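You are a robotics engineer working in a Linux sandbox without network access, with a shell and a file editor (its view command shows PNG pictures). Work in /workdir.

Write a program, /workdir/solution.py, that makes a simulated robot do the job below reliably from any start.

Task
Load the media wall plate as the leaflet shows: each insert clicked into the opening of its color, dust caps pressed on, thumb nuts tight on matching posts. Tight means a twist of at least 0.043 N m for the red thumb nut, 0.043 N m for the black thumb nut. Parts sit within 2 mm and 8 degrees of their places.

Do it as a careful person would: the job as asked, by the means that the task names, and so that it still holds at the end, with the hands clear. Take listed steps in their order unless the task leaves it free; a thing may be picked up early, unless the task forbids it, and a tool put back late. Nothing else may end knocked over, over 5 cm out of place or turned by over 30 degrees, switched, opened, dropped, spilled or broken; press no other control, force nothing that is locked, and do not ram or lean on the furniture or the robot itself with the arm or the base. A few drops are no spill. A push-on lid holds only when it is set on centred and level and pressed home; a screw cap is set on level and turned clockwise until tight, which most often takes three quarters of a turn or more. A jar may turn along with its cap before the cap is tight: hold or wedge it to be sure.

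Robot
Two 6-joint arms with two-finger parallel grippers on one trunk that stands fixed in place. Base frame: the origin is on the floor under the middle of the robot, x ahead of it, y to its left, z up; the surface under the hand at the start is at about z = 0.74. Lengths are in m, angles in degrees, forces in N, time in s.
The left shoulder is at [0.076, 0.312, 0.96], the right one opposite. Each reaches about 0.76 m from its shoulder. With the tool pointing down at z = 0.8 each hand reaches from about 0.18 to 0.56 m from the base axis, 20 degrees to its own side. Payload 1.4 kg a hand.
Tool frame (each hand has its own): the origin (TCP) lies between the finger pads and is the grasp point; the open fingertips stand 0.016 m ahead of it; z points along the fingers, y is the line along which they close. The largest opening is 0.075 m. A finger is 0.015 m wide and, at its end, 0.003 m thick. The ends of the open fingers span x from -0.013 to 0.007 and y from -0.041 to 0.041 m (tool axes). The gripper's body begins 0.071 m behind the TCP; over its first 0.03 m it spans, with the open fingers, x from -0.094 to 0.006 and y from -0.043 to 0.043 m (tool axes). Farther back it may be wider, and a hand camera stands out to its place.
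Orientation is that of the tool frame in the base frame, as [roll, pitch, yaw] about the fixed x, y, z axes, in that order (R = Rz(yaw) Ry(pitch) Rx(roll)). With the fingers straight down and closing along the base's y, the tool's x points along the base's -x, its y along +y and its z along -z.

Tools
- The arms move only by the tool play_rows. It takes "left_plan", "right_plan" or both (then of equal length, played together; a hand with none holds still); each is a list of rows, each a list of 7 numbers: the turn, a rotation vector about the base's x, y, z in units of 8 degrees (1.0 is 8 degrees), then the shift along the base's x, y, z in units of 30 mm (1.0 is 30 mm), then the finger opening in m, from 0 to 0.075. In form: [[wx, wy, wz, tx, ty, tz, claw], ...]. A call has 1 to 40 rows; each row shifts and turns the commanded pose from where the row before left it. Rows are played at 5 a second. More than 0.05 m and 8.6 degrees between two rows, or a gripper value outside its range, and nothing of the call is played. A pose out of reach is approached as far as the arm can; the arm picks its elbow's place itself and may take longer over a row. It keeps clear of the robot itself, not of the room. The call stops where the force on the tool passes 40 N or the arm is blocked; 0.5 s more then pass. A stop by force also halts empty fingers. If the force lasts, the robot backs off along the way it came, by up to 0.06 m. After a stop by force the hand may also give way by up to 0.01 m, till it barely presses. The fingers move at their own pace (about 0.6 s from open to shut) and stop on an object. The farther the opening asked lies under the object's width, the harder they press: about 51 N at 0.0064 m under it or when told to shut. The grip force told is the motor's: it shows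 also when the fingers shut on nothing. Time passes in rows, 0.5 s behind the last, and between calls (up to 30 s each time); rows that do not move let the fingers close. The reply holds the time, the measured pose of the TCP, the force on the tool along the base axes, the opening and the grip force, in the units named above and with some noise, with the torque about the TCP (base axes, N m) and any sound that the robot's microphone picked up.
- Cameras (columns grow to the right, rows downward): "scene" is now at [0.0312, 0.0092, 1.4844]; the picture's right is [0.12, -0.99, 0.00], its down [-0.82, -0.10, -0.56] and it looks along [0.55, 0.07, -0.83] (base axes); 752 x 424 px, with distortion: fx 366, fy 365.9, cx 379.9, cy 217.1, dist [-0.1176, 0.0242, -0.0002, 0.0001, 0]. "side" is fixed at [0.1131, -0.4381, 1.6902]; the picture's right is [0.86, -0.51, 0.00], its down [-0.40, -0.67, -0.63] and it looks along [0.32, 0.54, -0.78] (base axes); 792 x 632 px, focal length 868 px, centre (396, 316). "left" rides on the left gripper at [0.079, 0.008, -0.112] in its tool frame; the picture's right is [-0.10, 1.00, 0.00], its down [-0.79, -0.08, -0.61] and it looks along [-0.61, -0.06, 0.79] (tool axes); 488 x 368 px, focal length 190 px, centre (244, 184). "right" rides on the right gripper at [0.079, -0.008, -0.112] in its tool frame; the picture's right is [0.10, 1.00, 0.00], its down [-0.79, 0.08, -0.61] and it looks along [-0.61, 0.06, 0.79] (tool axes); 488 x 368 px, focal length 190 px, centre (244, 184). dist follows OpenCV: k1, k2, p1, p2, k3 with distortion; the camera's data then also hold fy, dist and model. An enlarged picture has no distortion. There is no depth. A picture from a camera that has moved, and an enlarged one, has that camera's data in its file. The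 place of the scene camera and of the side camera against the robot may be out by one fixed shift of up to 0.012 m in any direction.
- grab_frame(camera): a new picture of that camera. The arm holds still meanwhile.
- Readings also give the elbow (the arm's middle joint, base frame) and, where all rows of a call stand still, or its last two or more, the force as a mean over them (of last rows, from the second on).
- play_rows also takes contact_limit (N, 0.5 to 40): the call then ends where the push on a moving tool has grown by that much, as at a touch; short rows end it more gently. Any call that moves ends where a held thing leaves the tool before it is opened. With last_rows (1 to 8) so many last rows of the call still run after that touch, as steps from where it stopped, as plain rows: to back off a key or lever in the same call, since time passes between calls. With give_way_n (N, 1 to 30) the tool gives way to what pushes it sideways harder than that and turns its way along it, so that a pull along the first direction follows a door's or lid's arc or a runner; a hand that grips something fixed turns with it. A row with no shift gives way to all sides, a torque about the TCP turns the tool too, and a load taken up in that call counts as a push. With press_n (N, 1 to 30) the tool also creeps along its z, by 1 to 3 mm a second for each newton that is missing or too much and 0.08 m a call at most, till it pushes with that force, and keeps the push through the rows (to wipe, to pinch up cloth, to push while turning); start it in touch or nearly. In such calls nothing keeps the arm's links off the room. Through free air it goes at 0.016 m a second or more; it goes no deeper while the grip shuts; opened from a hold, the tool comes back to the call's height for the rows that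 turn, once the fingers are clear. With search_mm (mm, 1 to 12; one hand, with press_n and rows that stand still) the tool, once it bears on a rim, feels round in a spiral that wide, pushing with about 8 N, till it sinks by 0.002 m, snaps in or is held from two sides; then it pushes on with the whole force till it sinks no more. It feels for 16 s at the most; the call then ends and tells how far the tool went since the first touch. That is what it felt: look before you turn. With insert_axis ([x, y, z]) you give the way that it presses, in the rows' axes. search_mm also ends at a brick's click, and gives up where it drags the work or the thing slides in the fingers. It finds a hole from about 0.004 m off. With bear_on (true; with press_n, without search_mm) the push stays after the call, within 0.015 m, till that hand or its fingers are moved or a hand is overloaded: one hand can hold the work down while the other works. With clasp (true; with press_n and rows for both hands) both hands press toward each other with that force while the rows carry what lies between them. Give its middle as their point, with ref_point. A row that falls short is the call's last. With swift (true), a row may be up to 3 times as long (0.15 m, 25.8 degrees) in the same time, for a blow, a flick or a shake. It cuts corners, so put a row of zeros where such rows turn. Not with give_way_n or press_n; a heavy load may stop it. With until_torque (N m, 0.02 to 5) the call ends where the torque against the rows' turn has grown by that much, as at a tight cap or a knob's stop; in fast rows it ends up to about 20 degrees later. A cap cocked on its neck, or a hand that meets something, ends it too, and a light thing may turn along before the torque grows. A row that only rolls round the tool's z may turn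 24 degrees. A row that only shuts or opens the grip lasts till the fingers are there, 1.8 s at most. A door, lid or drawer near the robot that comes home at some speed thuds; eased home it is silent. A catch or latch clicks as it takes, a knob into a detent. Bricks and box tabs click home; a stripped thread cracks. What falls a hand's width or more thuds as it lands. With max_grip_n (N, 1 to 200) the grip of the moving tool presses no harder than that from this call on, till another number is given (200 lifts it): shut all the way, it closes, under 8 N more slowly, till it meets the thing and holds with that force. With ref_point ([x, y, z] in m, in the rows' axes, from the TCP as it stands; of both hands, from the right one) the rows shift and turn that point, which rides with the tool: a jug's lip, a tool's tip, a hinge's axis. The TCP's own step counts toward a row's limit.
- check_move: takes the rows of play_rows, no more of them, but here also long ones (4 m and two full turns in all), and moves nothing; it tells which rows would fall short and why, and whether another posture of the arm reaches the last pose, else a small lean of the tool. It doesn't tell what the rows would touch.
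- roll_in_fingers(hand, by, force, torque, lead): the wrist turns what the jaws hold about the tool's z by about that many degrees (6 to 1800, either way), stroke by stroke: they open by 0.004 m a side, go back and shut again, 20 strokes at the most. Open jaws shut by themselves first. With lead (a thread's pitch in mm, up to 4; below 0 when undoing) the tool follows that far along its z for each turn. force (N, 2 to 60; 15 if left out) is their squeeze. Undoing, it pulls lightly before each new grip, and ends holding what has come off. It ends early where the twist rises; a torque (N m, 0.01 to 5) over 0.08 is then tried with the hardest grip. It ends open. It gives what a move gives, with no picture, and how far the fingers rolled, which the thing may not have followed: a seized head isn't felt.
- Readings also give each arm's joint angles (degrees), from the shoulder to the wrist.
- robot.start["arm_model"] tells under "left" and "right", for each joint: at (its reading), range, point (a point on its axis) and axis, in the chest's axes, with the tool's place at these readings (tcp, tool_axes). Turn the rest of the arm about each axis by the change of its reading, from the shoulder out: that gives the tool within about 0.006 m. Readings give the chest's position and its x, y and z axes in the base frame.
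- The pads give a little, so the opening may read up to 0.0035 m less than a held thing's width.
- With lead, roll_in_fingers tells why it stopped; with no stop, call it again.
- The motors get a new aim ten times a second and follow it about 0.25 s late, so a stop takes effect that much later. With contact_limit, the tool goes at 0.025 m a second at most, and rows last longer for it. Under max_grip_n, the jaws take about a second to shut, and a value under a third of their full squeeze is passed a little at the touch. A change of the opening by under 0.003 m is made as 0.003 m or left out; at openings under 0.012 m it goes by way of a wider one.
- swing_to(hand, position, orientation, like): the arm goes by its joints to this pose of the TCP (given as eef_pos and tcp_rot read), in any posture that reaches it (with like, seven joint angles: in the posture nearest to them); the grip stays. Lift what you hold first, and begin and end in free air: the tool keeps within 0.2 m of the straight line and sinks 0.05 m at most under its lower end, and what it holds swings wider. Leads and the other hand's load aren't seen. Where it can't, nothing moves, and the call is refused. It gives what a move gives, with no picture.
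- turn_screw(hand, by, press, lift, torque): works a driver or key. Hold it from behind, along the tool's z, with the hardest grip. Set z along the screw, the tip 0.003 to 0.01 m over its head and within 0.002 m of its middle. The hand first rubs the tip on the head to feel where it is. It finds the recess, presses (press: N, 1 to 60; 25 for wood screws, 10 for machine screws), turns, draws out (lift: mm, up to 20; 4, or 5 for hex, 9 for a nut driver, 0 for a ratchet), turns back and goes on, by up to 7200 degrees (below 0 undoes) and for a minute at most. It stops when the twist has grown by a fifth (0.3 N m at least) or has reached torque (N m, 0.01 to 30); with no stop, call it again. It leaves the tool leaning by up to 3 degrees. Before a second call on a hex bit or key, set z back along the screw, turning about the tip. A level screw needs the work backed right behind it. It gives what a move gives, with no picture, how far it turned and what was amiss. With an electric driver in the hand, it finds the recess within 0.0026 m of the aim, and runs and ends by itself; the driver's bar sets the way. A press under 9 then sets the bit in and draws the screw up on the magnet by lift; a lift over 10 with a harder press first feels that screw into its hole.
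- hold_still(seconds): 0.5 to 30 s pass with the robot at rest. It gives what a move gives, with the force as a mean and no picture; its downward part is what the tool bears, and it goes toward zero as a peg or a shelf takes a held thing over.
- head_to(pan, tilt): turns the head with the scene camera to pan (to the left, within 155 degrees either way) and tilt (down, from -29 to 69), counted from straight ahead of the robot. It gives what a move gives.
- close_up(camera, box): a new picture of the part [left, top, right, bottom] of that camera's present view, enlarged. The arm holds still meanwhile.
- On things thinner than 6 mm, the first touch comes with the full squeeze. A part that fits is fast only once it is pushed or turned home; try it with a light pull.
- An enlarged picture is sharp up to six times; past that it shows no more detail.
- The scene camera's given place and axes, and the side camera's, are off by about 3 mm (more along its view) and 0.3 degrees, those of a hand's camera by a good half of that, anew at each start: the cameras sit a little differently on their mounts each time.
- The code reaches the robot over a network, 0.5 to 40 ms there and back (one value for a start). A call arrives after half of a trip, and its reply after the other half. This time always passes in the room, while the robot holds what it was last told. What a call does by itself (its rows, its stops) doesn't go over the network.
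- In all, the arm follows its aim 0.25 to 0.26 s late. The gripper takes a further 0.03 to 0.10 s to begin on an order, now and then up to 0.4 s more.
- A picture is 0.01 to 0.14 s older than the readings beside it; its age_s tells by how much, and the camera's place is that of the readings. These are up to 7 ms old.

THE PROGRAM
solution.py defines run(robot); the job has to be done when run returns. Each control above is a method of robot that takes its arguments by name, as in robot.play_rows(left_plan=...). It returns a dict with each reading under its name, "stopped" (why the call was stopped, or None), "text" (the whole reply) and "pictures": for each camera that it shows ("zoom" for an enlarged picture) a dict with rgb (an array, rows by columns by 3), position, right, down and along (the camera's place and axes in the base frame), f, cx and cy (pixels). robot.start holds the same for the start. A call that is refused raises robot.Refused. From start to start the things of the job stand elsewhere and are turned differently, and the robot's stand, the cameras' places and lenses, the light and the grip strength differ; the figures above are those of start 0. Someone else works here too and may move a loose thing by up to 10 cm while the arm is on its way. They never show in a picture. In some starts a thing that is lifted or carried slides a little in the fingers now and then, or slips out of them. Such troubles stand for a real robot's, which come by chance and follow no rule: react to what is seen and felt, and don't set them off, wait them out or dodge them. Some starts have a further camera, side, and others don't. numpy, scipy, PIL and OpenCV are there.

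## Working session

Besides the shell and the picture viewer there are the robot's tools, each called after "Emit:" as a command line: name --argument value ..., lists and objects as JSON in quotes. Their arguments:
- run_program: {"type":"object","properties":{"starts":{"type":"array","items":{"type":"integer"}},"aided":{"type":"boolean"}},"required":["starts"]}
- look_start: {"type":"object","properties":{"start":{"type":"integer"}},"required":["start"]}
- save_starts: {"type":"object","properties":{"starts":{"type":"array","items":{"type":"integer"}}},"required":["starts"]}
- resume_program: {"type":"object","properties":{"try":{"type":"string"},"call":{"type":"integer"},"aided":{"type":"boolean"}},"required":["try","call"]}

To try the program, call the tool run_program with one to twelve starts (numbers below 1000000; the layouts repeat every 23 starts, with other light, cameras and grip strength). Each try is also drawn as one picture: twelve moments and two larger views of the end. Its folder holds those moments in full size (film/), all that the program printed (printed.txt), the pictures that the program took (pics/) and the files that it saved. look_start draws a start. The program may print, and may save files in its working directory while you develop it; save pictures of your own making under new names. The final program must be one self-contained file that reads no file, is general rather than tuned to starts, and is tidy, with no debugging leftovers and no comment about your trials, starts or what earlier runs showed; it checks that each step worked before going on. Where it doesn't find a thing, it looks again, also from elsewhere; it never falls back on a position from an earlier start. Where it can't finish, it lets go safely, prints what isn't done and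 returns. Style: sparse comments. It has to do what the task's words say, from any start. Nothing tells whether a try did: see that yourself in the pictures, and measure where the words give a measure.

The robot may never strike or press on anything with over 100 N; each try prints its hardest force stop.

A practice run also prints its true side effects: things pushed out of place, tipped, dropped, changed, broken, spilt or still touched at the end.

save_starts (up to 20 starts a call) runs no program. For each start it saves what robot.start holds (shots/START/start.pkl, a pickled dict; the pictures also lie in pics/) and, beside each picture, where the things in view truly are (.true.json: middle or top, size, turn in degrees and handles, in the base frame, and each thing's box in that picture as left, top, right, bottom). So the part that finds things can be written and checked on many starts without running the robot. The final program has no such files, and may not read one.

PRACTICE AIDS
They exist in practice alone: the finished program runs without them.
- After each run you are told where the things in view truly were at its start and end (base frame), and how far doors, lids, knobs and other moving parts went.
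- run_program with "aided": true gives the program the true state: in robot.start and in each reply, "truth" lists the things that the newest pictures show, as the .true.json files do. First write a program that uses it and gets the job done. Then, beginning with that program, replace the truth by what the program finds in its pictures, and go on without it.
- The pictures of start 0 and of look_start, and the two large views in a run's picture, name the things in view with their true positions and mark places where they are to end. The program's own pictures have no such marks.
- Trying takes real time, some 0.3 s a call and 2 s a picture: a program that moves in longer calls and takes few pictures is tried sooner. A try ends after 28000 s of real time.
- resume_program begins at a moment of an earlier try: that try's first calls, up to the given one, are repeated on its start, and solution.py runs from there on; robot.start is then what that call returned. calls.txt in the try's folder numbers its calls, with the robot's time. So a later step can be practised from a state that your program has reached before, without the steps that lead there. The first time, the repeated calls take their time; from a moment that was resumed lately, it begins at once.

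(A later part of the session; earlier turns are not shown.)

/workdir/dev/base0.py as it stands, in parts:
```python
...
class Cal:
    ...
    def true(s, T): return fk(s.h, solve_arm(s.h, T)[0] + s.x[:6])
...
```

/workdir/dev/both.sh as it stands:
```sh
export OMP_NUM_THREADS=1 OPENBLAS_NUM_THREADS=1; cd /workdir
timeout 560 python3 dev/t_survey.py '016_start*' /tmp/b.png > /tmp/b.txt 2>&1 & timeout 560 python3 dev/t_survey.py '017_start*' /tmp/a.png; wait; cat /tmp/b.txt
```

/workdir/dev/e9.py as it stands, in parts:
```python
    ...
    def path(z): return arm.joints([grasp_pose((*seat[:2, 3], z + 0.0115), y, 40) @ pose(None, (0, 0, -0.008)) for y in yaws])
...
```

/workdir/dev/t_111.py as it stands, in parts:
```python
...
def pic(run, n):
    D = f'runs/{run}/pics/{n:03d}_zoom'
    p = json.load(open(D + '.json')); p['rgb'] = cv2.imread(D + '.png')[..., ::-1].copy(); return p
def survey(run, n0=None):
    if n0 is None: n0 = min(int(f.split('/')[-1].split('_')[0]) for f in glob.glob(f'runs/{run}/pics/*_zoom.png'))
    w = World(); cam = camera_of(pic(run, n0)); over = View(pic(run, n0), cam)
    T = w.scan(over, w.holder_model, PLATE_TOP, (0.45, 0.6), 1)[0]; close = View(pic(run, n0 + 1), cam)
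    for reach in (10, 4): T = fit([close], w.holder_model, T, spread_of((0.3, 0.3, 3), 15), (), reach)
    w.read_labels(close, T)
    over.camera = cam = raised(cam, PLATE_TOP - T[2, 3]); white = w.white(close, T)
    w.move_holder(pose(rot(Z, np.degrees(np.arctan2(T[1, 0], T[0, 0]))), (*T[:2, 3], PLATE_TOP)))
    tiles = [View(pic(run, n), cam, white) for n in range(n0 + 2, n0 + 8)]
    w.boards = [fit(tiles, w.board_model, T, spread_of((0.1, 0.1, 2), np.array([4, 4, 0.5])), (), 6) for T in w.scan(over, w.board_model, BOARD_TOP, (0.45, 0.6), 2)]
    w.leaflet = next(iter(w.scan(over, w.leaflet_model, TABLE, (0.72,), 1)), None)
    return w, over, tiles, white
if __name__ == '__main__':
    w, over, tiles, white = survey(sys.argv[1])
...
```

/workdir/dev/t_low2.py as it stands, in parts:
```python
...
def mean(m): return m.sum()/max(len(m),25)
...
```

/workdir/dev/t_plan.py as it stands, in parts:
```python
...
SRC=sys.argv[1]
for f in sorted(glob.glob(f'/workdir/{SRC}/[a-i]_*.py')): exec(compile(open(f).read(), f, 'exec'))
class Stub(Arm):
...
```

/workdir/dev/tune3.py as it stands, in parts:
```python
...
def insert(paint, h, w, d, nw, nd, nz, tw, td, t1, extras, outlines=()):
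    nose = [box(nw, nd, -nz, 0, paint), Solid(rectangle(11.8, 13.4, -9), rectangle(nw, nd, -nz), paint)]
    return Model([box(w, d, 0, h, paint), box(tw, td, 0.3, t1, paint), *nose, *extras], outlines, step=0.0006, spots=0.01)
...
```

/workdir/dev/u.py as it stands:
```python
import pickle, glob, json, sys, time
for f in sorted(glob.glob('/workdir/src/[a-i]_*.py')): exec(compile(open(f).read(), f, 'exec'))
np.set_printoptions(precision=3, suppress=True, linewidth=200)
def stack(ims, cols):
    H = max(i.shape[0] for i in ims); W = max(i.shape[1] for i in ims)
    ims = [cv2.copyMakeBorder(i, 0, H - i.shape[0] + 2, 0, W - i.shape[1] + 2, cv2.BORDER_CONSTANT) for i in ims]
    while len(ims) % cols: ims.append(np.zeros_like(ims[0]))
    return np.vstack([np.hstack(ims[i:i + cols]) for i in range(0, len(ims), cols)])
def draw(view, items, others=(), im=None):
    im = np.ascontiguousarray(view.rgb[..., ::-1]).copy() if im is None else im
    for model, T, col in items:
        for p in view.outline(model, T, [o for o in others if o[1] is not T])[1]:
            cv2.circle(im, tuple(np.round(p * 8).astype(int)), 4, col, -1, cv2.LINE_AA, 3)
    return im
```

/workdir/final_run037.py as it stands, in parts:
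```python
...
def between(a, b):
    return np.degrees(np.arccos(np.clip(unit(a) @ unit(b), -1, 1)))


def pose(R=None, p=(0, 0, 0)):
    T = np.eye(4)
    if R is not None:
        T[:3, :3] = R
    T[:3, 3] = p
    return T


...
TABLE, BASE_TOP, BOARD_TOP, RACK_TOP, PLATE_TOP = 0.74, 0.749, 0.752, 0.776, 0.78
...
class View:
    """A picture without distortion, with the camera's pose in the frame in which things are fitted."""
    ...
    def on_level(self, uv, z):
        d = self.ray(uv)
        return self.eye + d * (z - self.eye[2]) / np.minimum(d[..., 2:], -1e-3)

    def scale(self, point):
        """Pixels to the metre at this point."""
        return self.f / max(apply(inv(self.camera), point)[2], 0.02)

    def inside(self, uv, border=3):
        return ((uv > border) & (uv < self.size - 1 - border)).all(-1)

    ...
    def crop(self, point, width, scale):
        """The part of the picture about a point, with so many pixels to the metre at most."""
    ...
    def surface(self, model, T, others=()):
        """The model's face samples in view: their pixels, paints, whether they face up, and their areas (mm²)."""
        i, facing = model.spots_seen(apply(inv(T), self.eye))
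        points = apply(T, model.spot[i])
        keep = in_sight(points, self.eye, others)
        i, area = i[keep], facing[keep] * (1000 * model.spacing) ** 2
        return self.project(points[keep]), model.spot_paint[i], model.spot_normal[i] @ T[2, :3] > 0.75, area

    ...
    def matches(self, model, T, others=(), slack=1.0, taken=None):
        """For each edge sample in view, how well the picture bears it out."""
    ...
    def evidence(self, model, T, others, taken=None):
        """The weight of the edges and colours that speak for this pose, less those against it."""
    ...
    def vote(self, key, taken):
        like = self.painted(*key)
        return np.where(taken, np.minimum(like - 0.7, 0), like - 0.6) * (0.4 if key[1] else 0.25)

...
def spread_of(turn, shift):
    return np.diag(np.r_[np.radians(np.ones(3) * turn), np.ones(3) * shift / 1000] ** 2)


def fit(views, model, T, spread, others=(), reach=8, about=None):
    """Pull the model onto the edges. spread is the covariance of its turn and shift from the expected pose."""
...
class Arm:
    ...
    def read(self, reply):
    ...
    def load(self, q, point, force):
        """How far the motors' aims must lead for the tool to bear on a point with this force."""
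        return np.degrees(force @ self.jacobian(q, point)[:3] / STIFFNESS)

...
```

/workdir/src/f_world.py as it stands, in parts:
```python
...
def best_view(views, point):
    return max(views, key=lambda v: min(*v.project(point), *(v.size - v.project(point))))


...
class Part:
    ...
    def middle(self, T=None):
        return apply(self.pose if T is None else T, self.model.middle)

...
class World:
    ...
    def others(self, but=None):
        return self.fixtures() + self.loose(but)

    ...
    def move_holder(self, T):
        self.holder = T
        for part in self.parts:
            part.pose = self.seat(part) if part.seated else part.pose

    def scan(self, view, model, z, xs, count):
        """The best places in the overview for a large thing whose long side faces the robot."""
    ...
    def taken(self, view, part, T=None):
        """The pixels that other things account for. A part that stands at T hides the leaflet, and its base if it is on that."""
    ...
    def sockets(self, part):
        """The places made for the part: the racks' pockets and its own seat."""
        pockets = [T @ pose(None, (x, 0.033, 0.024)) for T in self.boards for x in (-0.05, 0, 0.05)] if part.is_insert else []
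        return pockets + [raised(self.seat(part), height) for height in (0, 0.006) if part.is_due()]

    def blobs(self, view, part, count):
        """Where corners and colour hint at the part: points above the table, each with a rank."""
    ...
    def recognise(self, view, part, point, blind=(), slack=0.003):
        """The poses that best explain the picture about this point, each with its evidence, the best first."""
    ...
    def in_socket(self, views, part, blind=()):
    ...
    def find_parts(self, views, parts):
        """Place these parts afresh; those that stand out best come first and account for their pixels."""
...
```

View /tmp/m.png

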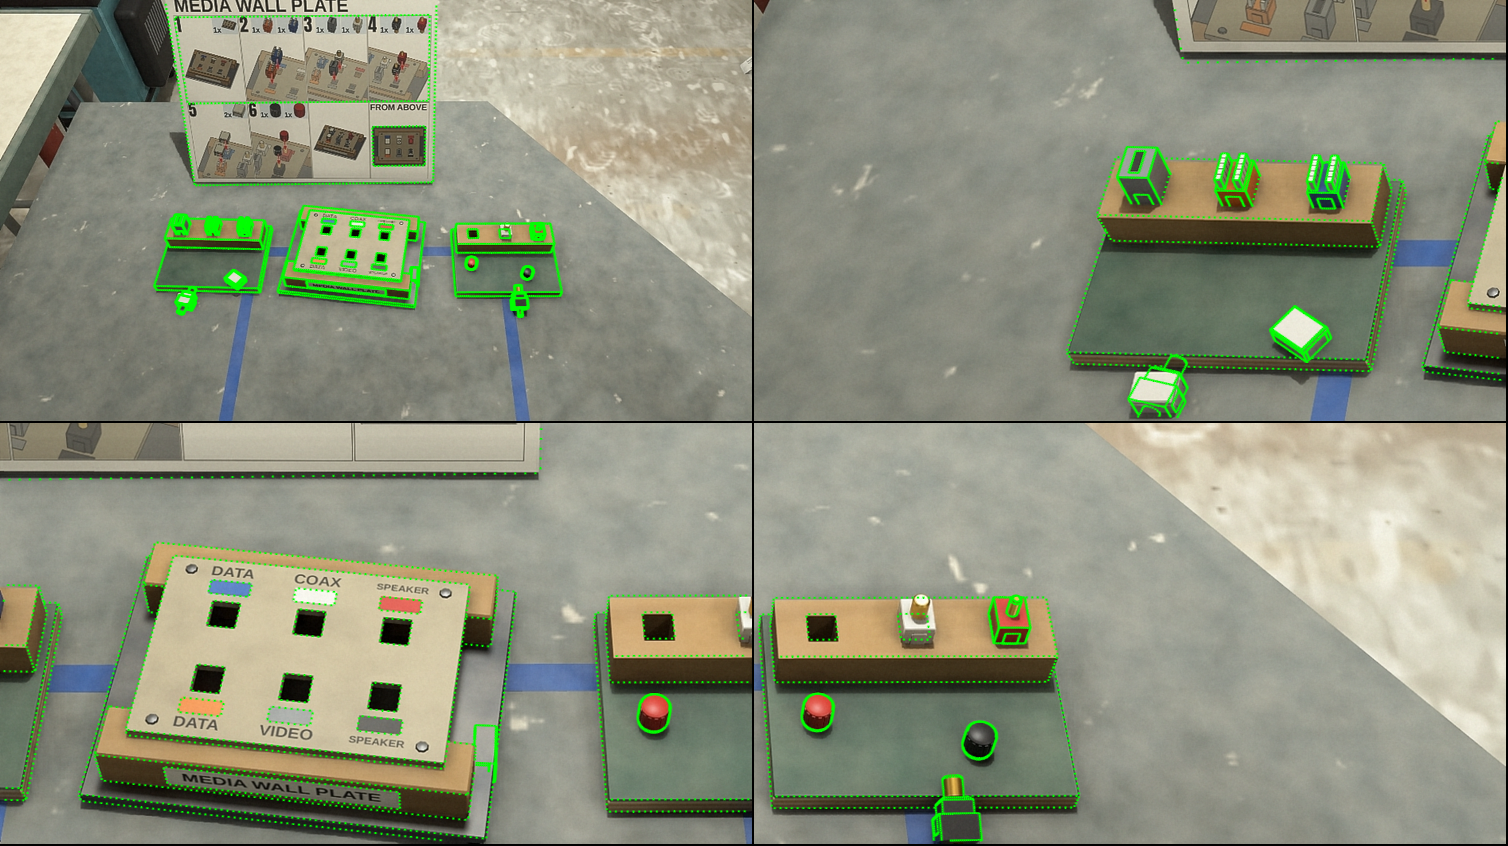

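```bash
cd /workdir && cat > dev/t_111b.py <<'EOF'
import sys; sys.path.insert(0, 'dev')
from t_111 import *
w, over, tiles, white = survey('037_start111')
coax = w.parts[2]
def parts_of(view, model, T, others, taken):
    uv, paint, lit, area = view.surface(model, T, others); inside = view.inside(uv, 0); u, v = np.round(uv[inside]).astype(int).T
    for key in sorted(set(zip(paint, lit))):
        mine = ((paint == key[0]) & (lit == key[1]))[inside]
        rgb = np.median(view.rgb[v[mine], u[mine]] / view.white, axis=0)
        print('     ', key[0], key[1], 'area %.0f' % area[inside][mine].sum(), 'vote %.1f' % (area[inside][mine] @ view.vote(key, taken)[v[mine], u[mine]]), 'taken %.2f' % taken[v[mine], u[mine]].mean(), cv2.cvtColor(np.float32(rgb)[None, None], cv2.COLOR_RGB2HSV).ravel())
    m = view.matches(model, T, others, max(1.0, view.scale(T[:3, 3]) / 3500), taken); print('      edges', len(m), round((m - .25).sum(), 1))
ims = []
for T in w.sockets(coax):
    view = best_view(tiles, coax.middle(T)).crop(coax.middle(T), 0.07, 4500); others = w.others(coax)
    T = fit([view], coax.model, T, spread_of(2, 1.2), others, 4); taken = w.taken(view, coax, T)
    e = view.evidence(coax.model, T, others, taken); print(coax.middle(T), round(e, 1))
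    if abs(coax.middle(T)[1] + .17) < .01:
        parts_of(view, coax.model, T, others, taken)
        ims += [cv2.resize(i, None, fx=4, fy=4) for i in (draw(view, []), draw(view, [(coax.model, T, (0, 255, 0))], others), np.uint8(255 * taken)[..., None].repeat(3, 2))]
cv2.imwrite('/tmp/m.png', stack(ims, 3))
EOF
python3 dev/t_111b.py; grep -n -E 'swing_to' runs/037_start111/calls.txt | head -40 | tr '\n' ';'
```

```text
[ 0.568 -0.12   0.779] -98.8
[ 0.567 -0.17   0.778] 31.6
      brass False area 80 vote 3.1 taken 0.47 [41.257  0.648  0.62 ]
      brass True area 37 vote -7.9 taken 0.25 [179.555   0.024   1.07 ]
      white False area 173 vote 1.4 taken 0.78 [34.088  0.243  0.528]
      white True area 156 vote 1.6 taken 0.56 [152.651   0.024   1.001]
      edges 222 33.4
[ 0.568 -0.221  0.778] -58.3
[0.578 0.338 0.778] -64.9
[0.577 0.288 0.778] -95.0
[0.575 0.238 0.778] -85.1
[0.568 0.065 0.784] -100.8
[0.565 0.064 0.788] -101.4
5:5 3.6 s swing_to;7:7 5.5 s swing_to;38:38 64.9 s swing_to;60:60 103.3 s swing_to;251:251 315.3 s swing_to;270:270 360.6 s swing_to;292:292 412.0 s swing_to;311:311 456.9 s swing_to;330:330 501.6 s swing_to;350:350 546.8 s swing_to;369:369 593.0 s swing_to;388:388 637.7 s swing_to;407:407 682.8 s swing_to;426:426 727.5 s swing_to;446:446 773.7 s swing_to;542:542 908.6 s swing_to;635:635 1009.4 s swing_to;668:668 1056.5 s swing_to;682:682 1102.6 s swing_to;688:688 1124.0 s swing_to;694:694 1146.5 s swing_to;703:703 1178.1 s swing_to;715:715 1217.2 s swing_to;721:721 1235.0 s swing_to;734:734 1272.3 s swing_to;748:748 1314.7 s swing_to;754:754 1335.5 s swing_to;760:760 1356.3 s swing_to;770:770 1386.4 s swing_to;780:780 1418.1 s swing_to;787:787 1435.8 s swing_to;804:804 1484.8 s swing_to;818:818 1530.2 s swing_to;825:825 1551.7 s swing_to;831:831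 1571.8 s swing_to;841:841 1602.5 s swing_to;856:856 1640.0 s swing_to;870:870 1684.2 s swing_to;876:876 1704.9 s swing_to;882:882 1727.4 s swing_to;
```

View /tmp/m.png

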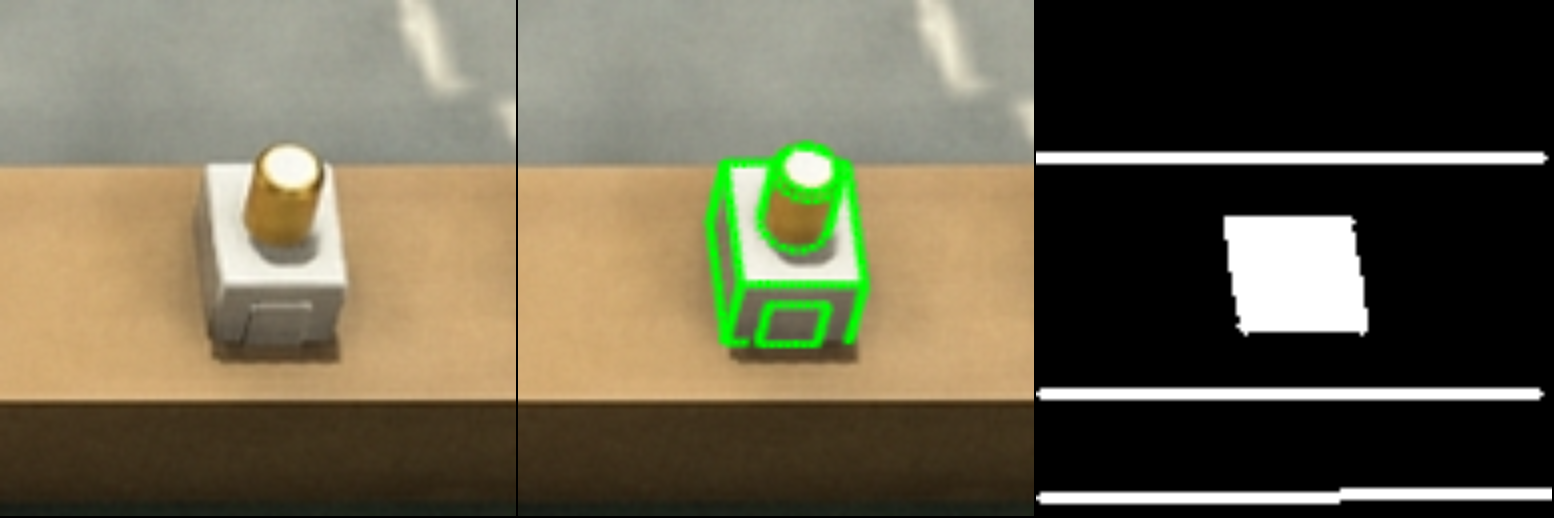

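```bash
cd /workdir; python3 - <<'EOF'
import glob, json, os, cv2, numpy as np
ims = []
for f in sorted(glob.glob('runs/037_start111/pics/*_zoom.json'), key=lambda f: int(os.path.basename(f).split('_')[0])):
    n = int(os.path.basename(f).split('_')[0]); p = json.load(open(f))
    if p['position'][2] < 1.3 and (n > 630 and n < 1150) and np.linalg.norm(np.array(p['position'][:2]) - [0.465, -0.174]) < 0.2:
        d = np.array([0.465, -0.174, 0.752]) - p['position']; z = d @ p['along']
        u, v = p['cx'] + p['f'] * (d @ p['right']) / z, p['cy'] + p['f'] * (d @ p['down']) / z
        if z > 0 and 0 < u < 488 and 0 < v < 368:
            im = cv2.imread(f[:-5] + '.png'); cv2.putText(im, str(n), (4, 30), 0, 1.1, (0, 255, 255), 2); ims.append(im); print(n, end=' ')
ims = ims[:12]
while len(ims) % 4: ims.append(np.zeros_like(ims[0]))
cv2.imwrite('/tmp/m.png', cv2.resize(np.vstack([np.hstack(ims[i:i + 4]) for i in range(0, len(ims), 4)]), None, fx=.8, fy=.8, interpolation=cv2.INTER_AREA))
EOF
```

```text
Traceback (most recent call last):
  File "<stdin>", line 12, in <module>
ValueError: need at least one array to concatenate
```

View /tmp/m.png

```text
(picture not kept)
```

```bash
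cd /workdir && cat > dev/t_111c.py <<'EOF'
import sys, os; sys.path.insert(0, 'dev')
from t_111 import *
run = '037_start111'
ns = sorted(int(os.path.basename(f).split('_')[0]) for f in glob.glob(f'runs/{run}/pics/*_zoom.json'))
P = {n: json.load(open(f'runs/{run}/pics/{n:03d}_zoom.json')) for n in ns}
firsts = [n for n in ns if P[n]['position'][2] > 1.3 and not (n - 1 in P and P[n - 1]['position'][2] > 1.3)]
print(firsts)
print([(n, np.round(P[n]['position'][:2], 2).tolist()) for n in ns if P[n]['position'][2] < 1.3 and 536 < n < 830])
w, over, tiles, white = survey(run); cam = over.camera
ims = []
for n0, seated in ((firsts[1], (0, 1)), (firsts[5], (0, 1)), ([n for n in firsts if n > 640][0], (0, 1, 3, 4)), ([n for n in firsts if n > 640][2], (0, 1, 3, 4))):
    for i, p in enumerate(w.parts): p.seated = i in seated
    over = View(pic(run, n0), cam); w.move_holder(w.holder)
    tiles = [View(pic(run, n), cam, white) for n in range(n0 + 2, n0 + 8)]
    found = w.scan(over, w.board_model, BOARD_TOP, (0.45, 0.6), 2)
    w.boards = [fit(tiles, w.board_model, T, spread_of((0.1, 0.1, 2), np.array([4, 4, 0.5])), (), 6) for T in found]
    w.find_parts(tiles, [p for p in w.parts if not p.seated])
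    print(n0, 'boards', [b[:2, 3] for b in w.boards])
    for p in w.parts:
        if not p.seated: print('  ', p.name, p.pose is not None and (p.middle(), round(between(p.pose[:3, 2], Z))))
    ims.append(draw(tiles[2], [(m, T, (0, 255, 0)) for m, T in w.others()], w.others()))
cv2.imwrite('/tmp/m.png', stack(ims, 2))
EOF
python3 dev/t_111c.py
```

```text
[12, 285, 305, 308, 330, 350, 370, 391, 411, 431, 451, 471, 492, 720, 789, 862, 916, 982, 1008, 1059, 1115, 1175, 1244, 1294, 1349, 1476, 1505, 1525, 1546, 1572, 1591, 1610, 1630, 1649, 1675, 1694]
[(539, [0.41, 0.1]), (547, [0.41, 0.1]), (549, [0.41, 0.1]), (555, [0.41, 0.1]), (557, [0.41, 0.1]), (566, [0.41, 0.1]), (568, [0.41, 0.1]), (574, [0.41, 0.1]), (576, [0.41, 0.1]), (594, [0.45, -0.25]), (596, [0.45, -0.25]), (599, [0.44, -0.22]), (602, [0.43, -0.22]), (605, [0.43, -0.21]), (611, [0.43, -0.21]), (615, [0.42, 0.04]), (621, [0.42, 0.04]), (623, [0.42, 0.04]), (627, [0.43, 0.04]), (629, [0.43, 0.04]), (634, [0.42, 0.04]), (636, [0.42, 0.04]), (642, [0.43, 0.05]), (644, [0.43, 0.05]), (651, [0.42, 0.04]), (653, [0.42, 0.04]), (663, [0.43, 0.05]), (669, [0.43, 0.04]), (671, [0.43, 0.04]), (677, [0.43, 0.04]), (679, [0.43, 0.04]), (689, [0.4, 0.03]), (691, [0.4, 0.03]), (694, [0.44, 0.06]), (698, [0.44, 0.05]), (702, [0.44, 0.05]), (707, [0.44, 0.05]), (730, [0.36, 0.05]), (737, [0.44, -0.15]), (743, [0.41, 0.08]), (749, [0.51, -0.14]), (753, [0.54, -0.26]), (759, [0.57, 0.29]), (765, [0.46, 0.11]), (772, [0.54, -0.36]), (778, [0.55, 0.38]), (782, [0.49, 0.28]), (800, [0.36, 0.01]), (806, [0.42, -0.12]), (812, [0.46, 0.17]), (819, [0.51, -0.14]), (823, [0.54, -0.27])]
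285 boards [array([ 0.535, -0.17 ]), array([0.544, 0.287])]
   white coax coupler (array([0.463, 0.316, 0.748]), 90)
   grey video coupler (array([0.578, 0.335, 0.782]), 0)
   red speaker post (array([ 0.568, -0.221,  0.778]), 0)
   black speaker post (array([ 0.46 , -0.184,  0.752]), 109)
   dust cap (array([0.494, 0.245, 0.758]), 0)
   dust cap (array([ 0.501, -0.028,  0.761]), 90)
   red thumb nut (array([ 0.522, -0.116,  0.76 ]), 0)
   black thumb nut (array([ 0.504, -0.2  ,  0.76 ]), 0)
350 boards [array([ 0.535, -0.17 ]), array([0.544, 0.287])]
   white coax coupler (array([0.463, 0.316, 0.748]), 90)
   grey video coupler (array([0.578, 0.335, 0.782]), 0)
   red speaker post (array([ 0.568, -0.221,  0.778]), 0)
   black speaker post (array([ 0.46 , -0.184,  0.752]), 109)
   dust cap (array([0.494, 0.245, 0.758]), 0)
   dust cap (array([ 0.619, -0.206,  0.752]), 90)
   red thumb nut (array([ 0.522, -0.116,  0.76 ]), 0)
   black thumb nut (array([ 0.504, -0.2  ,  0.76 ]), 0)
720 boards [array([ 0.534, -0.17 ]), array([0.544, 0.286])]
   white coax coupler (array([0.463, 0.316, 0.748]), 90)
   black speaker post False
   dust cap (array([0.494, 0.244, 0.758]), 0)
   dust cap (array([ 0.619, -0.206,  0.752]), 90)
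   red thumb nut (array([ 0.522, -0.116,  0.76 ]), 0)
   black thumb nut (array([ 0.503, -0.2  ,  0.76 ]), 0)
862 boards [array([ 0.534, -0.17 ]), array([0.544, 0.286])]
   white coax coupler (array([0.463, 0.316, 0.748]), 90)
   black speaker post False
   dust cap (array([0.494, 0.244, 0.758]), 0)
   dust cap (array([ 0.631, -0.212,  0.746]), 0)
   red thumb nut (array([ 0.522, -0.116,  0.76 ]), 0)
   black thumb nut (array([ 0.503, -0.2  ,  0.76 ]), 0)
```

View /tmp/m.png

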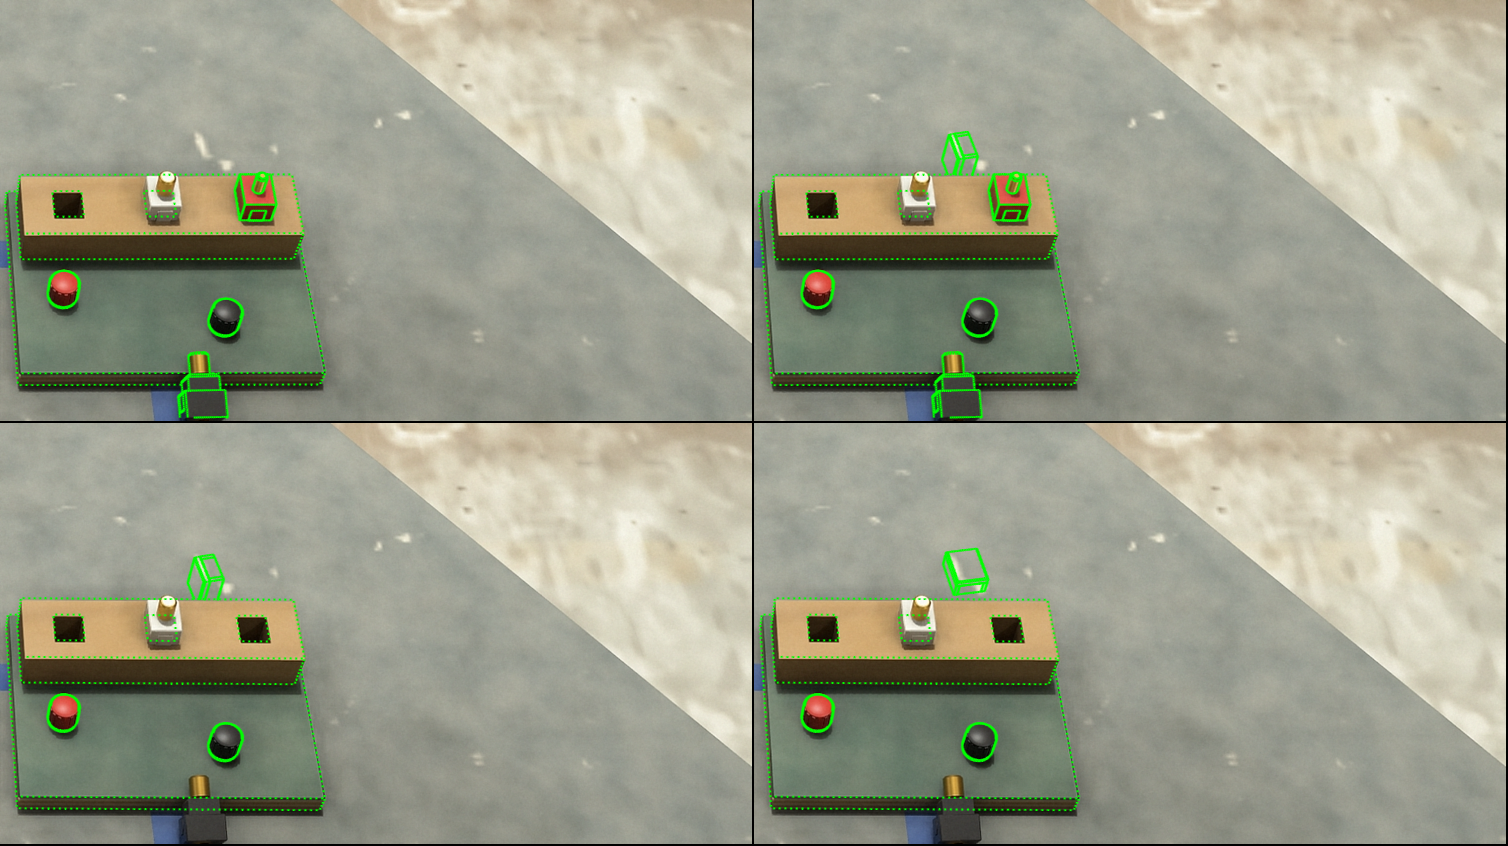

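```bash
cd /workdir && cat > dev/t_111d.py <<'EOF'
import sys, os; sys.path.insert(0, 'dev')
from t_111 import *
run = '037_start111'
w, over, tiles, white = survey(run); cam = over.camera
for v in tiles: print('tile', [v.on_level(np.array(uv) * v.size, 0.75)[:2] for uv in ((0, 0), (1, 0), (0, 1), (1, 1))])
post = w.parts[5]
for n0, seated in ((12, ()), (720, (0, 1, 3, 4)), (862, (0, 1, 3, 4))):
    for i, p in enumerate(w.parts): p.seated, p.pose = i in seated, None
    over = View(pic(run, n0), cam); w.move_holder(w.holder)
    tiles = [View(pic(run, n), cam, white) for n in range(n0 + 2, n0 + 8)]
    w.boards = [fit(tiles, w.board_model, T, spread_of((0.1, 0.1, 2), np.array([4, 4, 0.5])), (), 6) for T in w.scan(over, w.board_model, BOARD_TOP, (0.45, 0.6), 2)]
    print(n0)
    for r, point, i in sorted(((*b, i) for i, view in enumerate(tiles) for b in w.blobs(view, post, 8)), key=lambda b: -b[0])[:10]:
        v = best_view(tiles, point); res = w.recognise(v, post, point)
        print('  ', round(r, 3), point, i, tiles.index(v), [(round(e), post.middle(T), round(between(T[:3, 2], Z))) for e, T in res[:2]])
EOF
python3 dev/t_111d.py
```

```text
tile [array([0.744, 0.628]), array([0.744, 0.16 ]), array([0.446, 0.522]), array([0.446, 0.133])]
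tile [array([0.739, 0.259]), array([ 0.739, -0.193]), array([0.45 , 0.217]), array([ 0.45 , -0.161])]
tile [array([ 0.745, -0.095]), array([ 0.744, -0.56 ]), array([ 0.447, -0.079]), array([ 0.447, -0.466])]
tile [array([0.5  , 0.641]), array([0.5  , 0.154]), array([0.234, 0.529]), array([0.234, 0.127])]
tile [array([0.494, 0.261]), array([ 0.493, -0.194]), array([0.243, 0.218]), array([ 0.243, -0.162])]
tile [array([ 0.496, -0.093]), array([ 0.496, -0.568]), array([ 0.236, -0.077]), array([ 0.236, -0.47 ])]
12
   0.309 [ 0.443 -0.181  0.758] 5 5 [(-34, array([ 0.455, -0.183,  0.748]), 90)]
   0.28 [ 0.504 -0.204  0.758] 2 2 [(-63, array([ 0.5  , -0.197,  0.763]), 90), (-66, array([ 0.499, -0.199,  0.763]), 90)]
   0.254 [0.467 0.305 0.758] 3 0 [(-77, array([0.459, 0.294, 0.751]), 90), (-81, array([0.457, 0.317, 0.748]), 90)]
   0.253 [0.467 0.305 0.758] 0 0 [(-77, array([0.459, 0.294, 0.751]), 90), (-81, array([0.457, 0.317, 0.748]), 90)]
   0.229 [0.599 0.362 0.758] 0 0 [(-58, array([0.578, 0.337, 0.777]), 1), (-67, array([0.561, 0.33 , 0.787]), 90)]
   0.215 [0.485 0.242 0.758] 3 0 [(-119, array([0.485, 0.238, 0.76 ]), 90), (-121, array([0.481, 0.239, 0.763]), 90)]
   0.212 [ 0.46  -0.174  0.758] 2 5 [(128, array([ 0.46 , -0.184,  0.752]), 109), (58, array([ 0.459, -0.183,  0.754]), 110)]
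   0.211 [0.484 0.243 0.758] 0 0 [(-119, array([0.485, 0.238, 0.76 ]), 90), (-126, array([0.481, 0.239, 0.763]), 90)]
   0.195 [0.453 0.326 0.758] 3 3 [(-97, array([0.444, 0.314, 0.751]), 90), (-102, array([0.452, 0.314, 0.748]), 90)]
   0.193 [0.452 0.326 0.758] 0 3 [(-97, array([0.444, 0.314, 0.751]), 90), (-102, array([0.452, 0.314, 0.748]), 90)]
720
   0.311 [ 0.443 -0.182  0.758] 5 5 [(-21, array([ 0.457, -0.185,  0.748]), 90), (-42, array([ 0.455, -0.182,  0.748]), 90)]
   0.275 [ 0.501 -0.203  0.758] 2 2 [(-63, array([ 0.498, -0.198,  0.763]), 90), (-71, array([ 0.495, -0.198,  0.763]), 90)]
   0.253 [0.467 0.305 0.758] 3 0 [(-78, array([0.457, 0.317, 0.748]), 90), (-80, array([0.456, 0.317, 0.748]), 90)]
   0.252 [0.467 0.305 0.758] 0 0 [(-76, array([0.456, 0.317, 0.748]), 90), (-80, array([0.459, 0.294, 0.751]), 90)]
   0.216 [0.485 0.24  0.758] 3 0 [(-116, array([0.472, 0.24 , 0.752]), 88), (-123, array([0.485, 0.237, 0.76 ]), 90)]
   0.214 [0.484 0.241 0.758] 0 0 [(-122, array([0.485, 0.237, 0.76 ]), 90), (-123, array([0.471, 0.24 , 0.752]), 91)]
   0.193 [0.452 0.326 0.758] 0 3 [(-97, array([0.444, 0.315, 0.751]), 90), (-103, array([0.452, 0.314, 0.748]), 90)]
   0.192 [0.452 0.326 0.758] 3 3 [(-97, array([0.444, 0.315, 0.751]), 90), (-103, array([0.451, 0.314, 0.748]), 90)]
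   0.191 [0.468 0.329 0.758] 0 0 [(-77, array([0.456, 0.317, 0.748]), 90), (-78, array([0.457, 0.317, 0.748]), 90)]
   0.184 [0.468 0.33  0.758] 3 0 [(-78, array([0.457, 0.317, 0.748]), 90), (-79, array([0.454, 0.318, 0.751]), 90)]
862
   0.312 [ 0.443 -0.182  0.758] 5 5 [(-24, array([ 0.457, -0.185,  0.748]), 90), (-43, array([ 0.455, -0.182,  0.748]), 90)]
   0.274 [ 0.502 -0.204  0.758] 2 2 [(-62, array([ 0.498, -0.198,  0.763]), 90), (-69, array([ 0.495, -0.198,  0.763]), 90)]
   0.253 [0.467 0.305 0.758] 3 0 [(-79, array([0.459, 0.294, 0.751]), 90), (-81, array([0.456, 0.317, 0.748]), 90)]
   0.252 [0.467 0.305 0.758] 0 0 [(-75, array([0.456, 0.318, 0.748]), 91), (-76, array([0.459, 0.294, 0.751]), 90)]
   0.216 [0.484 0.24  0.758] 3 0 [(-123, array([0.485, 0.237, 0.76 ]), 90), (-135, array([0.485, 0.237, 0.76 ]), 90)]
   0.214 [0.484 0.241 0.758] 0 0 [(-116, array([0.472, 0.241, 0.752]), 91), (-122, array([0.485, 0.237, 0.76 ]), 90)]
   0.196 [0.452 0.326 0.758] 3 3 [(-96, array([0.444, 0.315, 0.751]), 90), (-102, array([0.451, 0.314, 0.748]), 90)]
   0.193 [0.452 0.326 0.758] 0 3 [(-96, array([0.444, 0.315, 0.751]), 90), (-102, array([0.452, 0.314, 0.748]), 90)]
   0.19 [0.468 0.329 0.758] 0 0 [(-75, array([0.457, 0.318, 0.748]), 91), (-80, array([0.457, 0.317, 0.748]), 90)]
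   0.184 [0.468 0.33  0.758] 3 0 [(-78, array([0.454, 0.318, 0.751]), 90), (-79, array([0.457, 0.317, 0.748]), 90)]
```

```bash
cd /workdir; ls dev shots | tr '\n' ' '; ls shots/0 shots/0/pics; python3 -c "
import json; t=json.load(open('shots/0/pics/000_scene.true.json')); print(str(t)[:900])"; ls runs/032_start46/pics | head -24 | tr '\n' ' '; df -h /workdir | tail -1
```

```text
dev: at.sh base0.py base1.py base2.py both.sh cal1.py cal2.py dbg.py dims.py dims2.py dims_parts.py e1.py e10.py e11.py e12.py e13.py e2.py e3.py e4.py e5.py e6.py e7.py e8.py e9.py e_drift.py e_ident.py edit.py fing.py fing2.py heldset.py lg.sh mont.py nutfit.py nutlog.py nutset.py parts0.py pics.py plate0.py post.py raw.py raws.py replay.py seat.py steep.py steep2.py sum.py t_111.py t_111b.py t_111c.py t_111d.py t_accept.py t_edge.py t_edge2.py t_first.py t_hard.py t_holder.py t_insp.py t_insp2.py t_kin.py t_label.py t_lost.py t_lost2.py t_low.py t_low2.py t_miss.py t_mouth.py t_one.py t_pinch.py t_plan.py t_plan_sum.py t_room.py t_score.py t_survey.py t_sweep.py tune3.py u.py unconv.py unused.py util.py  shots: 0 1 10 11 12 13 14 15 16 17 18 19 2 23 24 25 26 27 28 29 3 30 31 32 33 34 35 36 37 38 39 4 40 41 42 5 6 7 8 9 shots/0:
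pics
start.pkl

shots/0/pics:
000_left.json
000_left.png
000_left.true.json
000_right.json
000_right.png
000_right.true.json
000_scene.json
000_scene.png
000_scene.true.json
000_side.json
000_side.png
000_side.true.json
{'time_s': 0.0, 'things': [{'name': 'wall plate holder', 'centre': [0.55, 0.063, 0.76], 'size': [0.21, 0.16, 0.04], 'yaw': -81.0, 'tilt': 0, 'foot_top_z': [0.74, 0.78], 'box': [335, 178, 425, 237]}, {'name': 'grey video coupler', 'centre': [0.564, 0.361, 0.783], 'size': [0.017, 0.021, 0.033], 'yaw': -88.0, 'tilt': 0, 'foot_top_z': [0.767, 0.8], 'box': [255, 175, 266, 188]}, {'name': 'orange data jack', 'centre': [0.566, 0.311, 0.782], 'size': [0.017, 0.021, 0.031], 'yaw': -88.0, 'tilt': 0, 'foot_top_z': [0.767, 0.798], 'box': [275, 177, 285, 189]}, {'name': 'blue data jack', 'centre': [0.568, 0.261, 0.782], 'size': [0.017, 0.021, 0.031], 'yaw': -88.0, 'tilt': 0, 'foot_top_z': [0.767, 0.798], 'box': [296, 178, 304, 191]}, {'name': 'black speaker post', 'centre': [0.642, -0.134, 0.748], 'size': [0.017, 0.021, 0.047], 'yaw': -106.0, 'tilt': 90, 'foot_top_z': [0.74, 0.757], 'box': [449, 181,
000_left.json 000_left.png 000_right.json 000_right.png 000_scene.json 000_scene.png 000_side.json 000_side.png 002_left.json 002_left.png 004_right.json 004_right.png 011_scene.json 011_scene.png 012_zoom.json 012_zoom.png 013_zoom.json 013_zoom.png 014_zoom.json 014_zoom.png 015_zoom.json 015_zoom.png 016_zoom.json 016_zoom.png /dev/vda        252G   20G   62G  25% /
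```

Emit:
save_starts --starts '[20,21,22]'

```text
shots/20: start.pkl, pics/000_scene.true.json, pics/000_right.true.json, pics/000_left.true.json, pics/000_side.true.json
shots/21: start.pkl, pics/000_scene.true.json, pics/000_right.true.json, pics/000_left.true.json, pics/000_side.true.json
shots/22: start.pkl, pics/000_scene.true.json, pics/000_right.true.json, pics/000_left.true.json, pics/000_side.true.json
```

```bash
cd /workdir && cat > dev/t_reg.py <<'EOF'
# t_reg.py <src dir> <part 0|1> : first survey of every recorded run against the truth
import pickle, glob, json, sys, time, os
os.environ['OMP_NUM_THREADS'] = os.environ['OPENBLAS_NUM_THREADS'] = '1'
SRC, HALF = sys.argv[1], int(sys.argv[2])
for f in sorted(glob.glob(f'/workdir/{SRC}/[a-i]_*.py')): exec(compile(open(f).read(), f, 'exec'))
cv2.setNumThreads(1); np.set_printoptions(precision=3, suppress=True, linewidth=200)
text = open('/workdir/dev/t_111.py').read(); exec(text[text.index('def pic'):text.index("if __name__")])
def truth(start):
    things = []
    for f in glob.glob(f'/workdir/shots/{start % 23}/pics/*.true.json') + glob.glob(f'/workdir/shots/{start % 23 + 23}/pics/*.true.json'):
        for t in json.load(open(f))['things']:
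            if not any(o['name'] == t['name'] and np.linalg.norm(np.subtract(o['centre'], t['centre'])) < 0.004 for o in things): things.append(t)
    return things
out = []
for run in sorted(os.path.basename(d) for d in glob.glob('/workdir/runs/03[23457]_start*'))[HALF::2]:
    key = f'/tmp/reg_{run}.pkl'
    things = truth(int(run.split('start')[1]))
    if os.path.exists(key):
        w = World(); holder, w.boards, w.leaflet, places, cam, white, n0 = pickle.load(open(key, 'rb')); w.holder = holder
        for p, T in zip(w.parts, places): p.place = T
        tiles = [View(pic(run, n), cam, white) for n in range(n0 + 2, n0 + 8)]
    else:
        w, over, tiles, white = survey(run)
        n0 = min(int(f.split('/')[-1].split('_')[0]) for f in glob.glob(f'runs/{run}/pics/*_zoom.png'))
        pickle.dump((w.holder, w.boards, w.leaflet, [p.place for p in w.parts], over.camera, white, n0), open(key, 'wb'))
    shift = w.holder[:3, 3] - [*[t for t in things if 'holder' in t['name']][0]['centre'][:2], .78]
    def err(p, T): return min([np.linalg.norm(p.middle(T) - shift - t['centre']) for t in things if t['name'] == p.name] or [9])
    sock = []
    for p in w.parts[:6]:
        e, T = w.in_socket(tiles, p)
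        there = any(err(p, S) < 0.008 for S in w.sockets(p))
        sock.append((p.name, there, round(e, 1), T is not None and err(p, T) < 0.008))
    log, search = [], w.search
    def spy(views, part, *a, **k):
        e, T = search(views, part, *a, **k); log.append((part.name, round(e), T is not None and round(1000 * err(part, T)))); return e, T
    w.search = spy; t0 = time.process_time()
    w.find_parts(tiles, w.parts)
    res = [(p.name, None if p.pose is None else round(1000 * err(p, p.pose))) for p in w.parts]
    out.append((run, sock, log, res, time.process_time() - t0))
    print(run, '%.0fs' % out[-1][-1], [r for r in res if r[1] is None or r[1] > 8], flush=True)
pickle.dump(out, open(f'/tmp/regout_{SRC}_{HALF}.pkl', 'wb'))
EOF
(timeout 560 python3 dev/t_reg.py src_run037 0 > /tmp/r0.txt 2>&1 &  timeout 560 python3 dev/t_reg.py src_run037 1 > /tmp/r1.txt 2>&1; wait); sort /tmp/r0.txt /tmp/r1.txt
```

```text
032_start46 7s []
032_start47 6s []
032_start48 11s []
032_start49 8s []
032_start50 7s []
032_start51 9s []
032_start52 9s []
032_start53 9s []
032_start54 6s []
032_start55 7s []
032_start56 6s []
032_start57 7s []
033_start58 12s []
033_start59 9s []
033_start60 7s []
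033_start61 6s []
033_start62 10s []
033_start63 6s []
033_start64 12s [('black thumb nut', None)]
033_start65 10s []
033_start69 8s []
033_start71 11s []
033_start74 8s []
033_start76 10s []
034_start77 6s []
034_start78 8s []
034_start79 6s []
034_start80 7s []
034_start81 12s []
034_start82 9s []
034_start83 7s []
034_start84 6s []
034_start85 10s []
034_start86 6s []
034_start87 8s [('black thumb nut', None)]
034_start88 12s [('black speaker post', None)]
035_start100 6s []
035_start20 8s []
035_start21 6s []
035_start22 6s []
035_start92 7s []
035_start93 6s []
035_start94 11s []
035_start95 8s []
035_start96 7s []
035_start97 8s []
035_start98 10s []
035_start99 9s []
037_start101 9s []
037_start102 7s []
037_start103 7s []
037_start104 13s []
037_start105 5s []
037_start106 7s []
037_start107 6s []
037_start108 10s []
037_start109 7s []
037_start110 15s [('black thumb nut', None)]
037_start111 18s [('white coax coupler', 498), ('dust cap', 274)]
037_start112 7s []
```

```bash
cd /workdir; cat > dev/t_regsum.py <<'EOF'
import pickle, sys, numpy as np, collections
out = sum((pickle.load(open(f'/tmp/regout_{sys.argv[1]}_{h}.pkl', 'rb')) for h in (0, 1)), [])
S = collections.defaultdict(list)
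for run, sock, log, res, t in out:
    for name, there, e, ok in sock: S[name, 'in pocket' if there else 'not'].append((float(e), run[9:]) if ok or not there else (-999, run[9:]))
for k in sorted(S): v = sorted(S[k]); print(k, len(v), v[:3] if k[1] != 'not' else v[-3:])
L = collections.defaultdict(list)
for run, sock, log, res, t in out:
    for name, e, err in log: L[name, err is not False and err <= 8].append((e, run[9:]))
for k in sorted(L): v = sorted(L[k]); print(k, len(v), v[:7] if k[1] else v[-7:])
print('cpu', np.mean([o[4] for o in out]), 'all right', sum(all(r[1] is not None and r[1] <= 8 for r in o[3]) for o in out), 'of', len(out))
EOF
python3 dev/t_regsum.py src_run037
```

```text
('black speaker post', 'in pocket') 5 [(42.8, '47'), (43.1, '100'), (45.5, '54')]
('black speaker post', 'not') 55 [(0.0, '97'), (0.0, '98'), (0.0, '99')]
('blue data jack', 'in pocket') 60 [(54.5, '81'), (58.1, '21'), (58.2, '104')]
('grey video coupler', 'in pocket') 60 [(48.4, '104'), (56.7, '83'), (57.1, '96')]
('orange data jack', 'in pocket') 60 [(53.5, '96'), (57.5, '58'), (59.4, '103')]
('red speaker post', 'in pocket') 19 [(47.4, '76'), (47.4, '99'), (50.1, '53')]
('red speaker post', 'not') 41 [(0.0, '96'), (0.0, '97'), (0.0, '98')]
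('white coax coupler', 'in pocket') 13 [(29.5, '65'), (30.6, '110'), (31.6, '111')]
('white coax coupler', 'not') 47 [(0.0, '97'), (0.0, '98'), (0.0, '99')]
('black speaker post', False) 1 [(0, '88')]
('black speaker post', True) 54 [(68, '99'), (71, '76'), (72, '53'), (91, '55'), (105, '101'), (115, '83'), (125, '78')]
('black thumb nut', False) 3 [(7, '110'), (7, '64'), (9, '87')]
('black thumb nut', True) 57 [(36, '98'), (49, '52'), (57, '81'), (58, '58'), (60, '104'), (68, '20'), (82, '112')]
('dust cap', False) 1 [(26, '111')]
('dust cap', True) 119 [(65, '71'), (68, '48'), (69, '94'), (84, '69'), (89, '21'), (95, '84'), (101, '107')]
('red speaker post', True) 41 [(76, '51'), (79, '97'), (87, '74'), (145, '62'), (146, '104'), (147, '103'), (148, '57')]
('red thumb nut', True) 60 [(27, '85'), (37, '108'), (39, '62'), (43, '107'), (54, '84'), (56, '61'), (57, '48')]
('white coax coupler', False) 1 [(37, '111')]
('white coax coupler', True) 56 [(30, '65'), (32, '110'), (32, '82'), (33, '62'), (33, '64'), (33, '88'), (34, '108')]
cpu 8.30768222356667 all right 55 of 60
```

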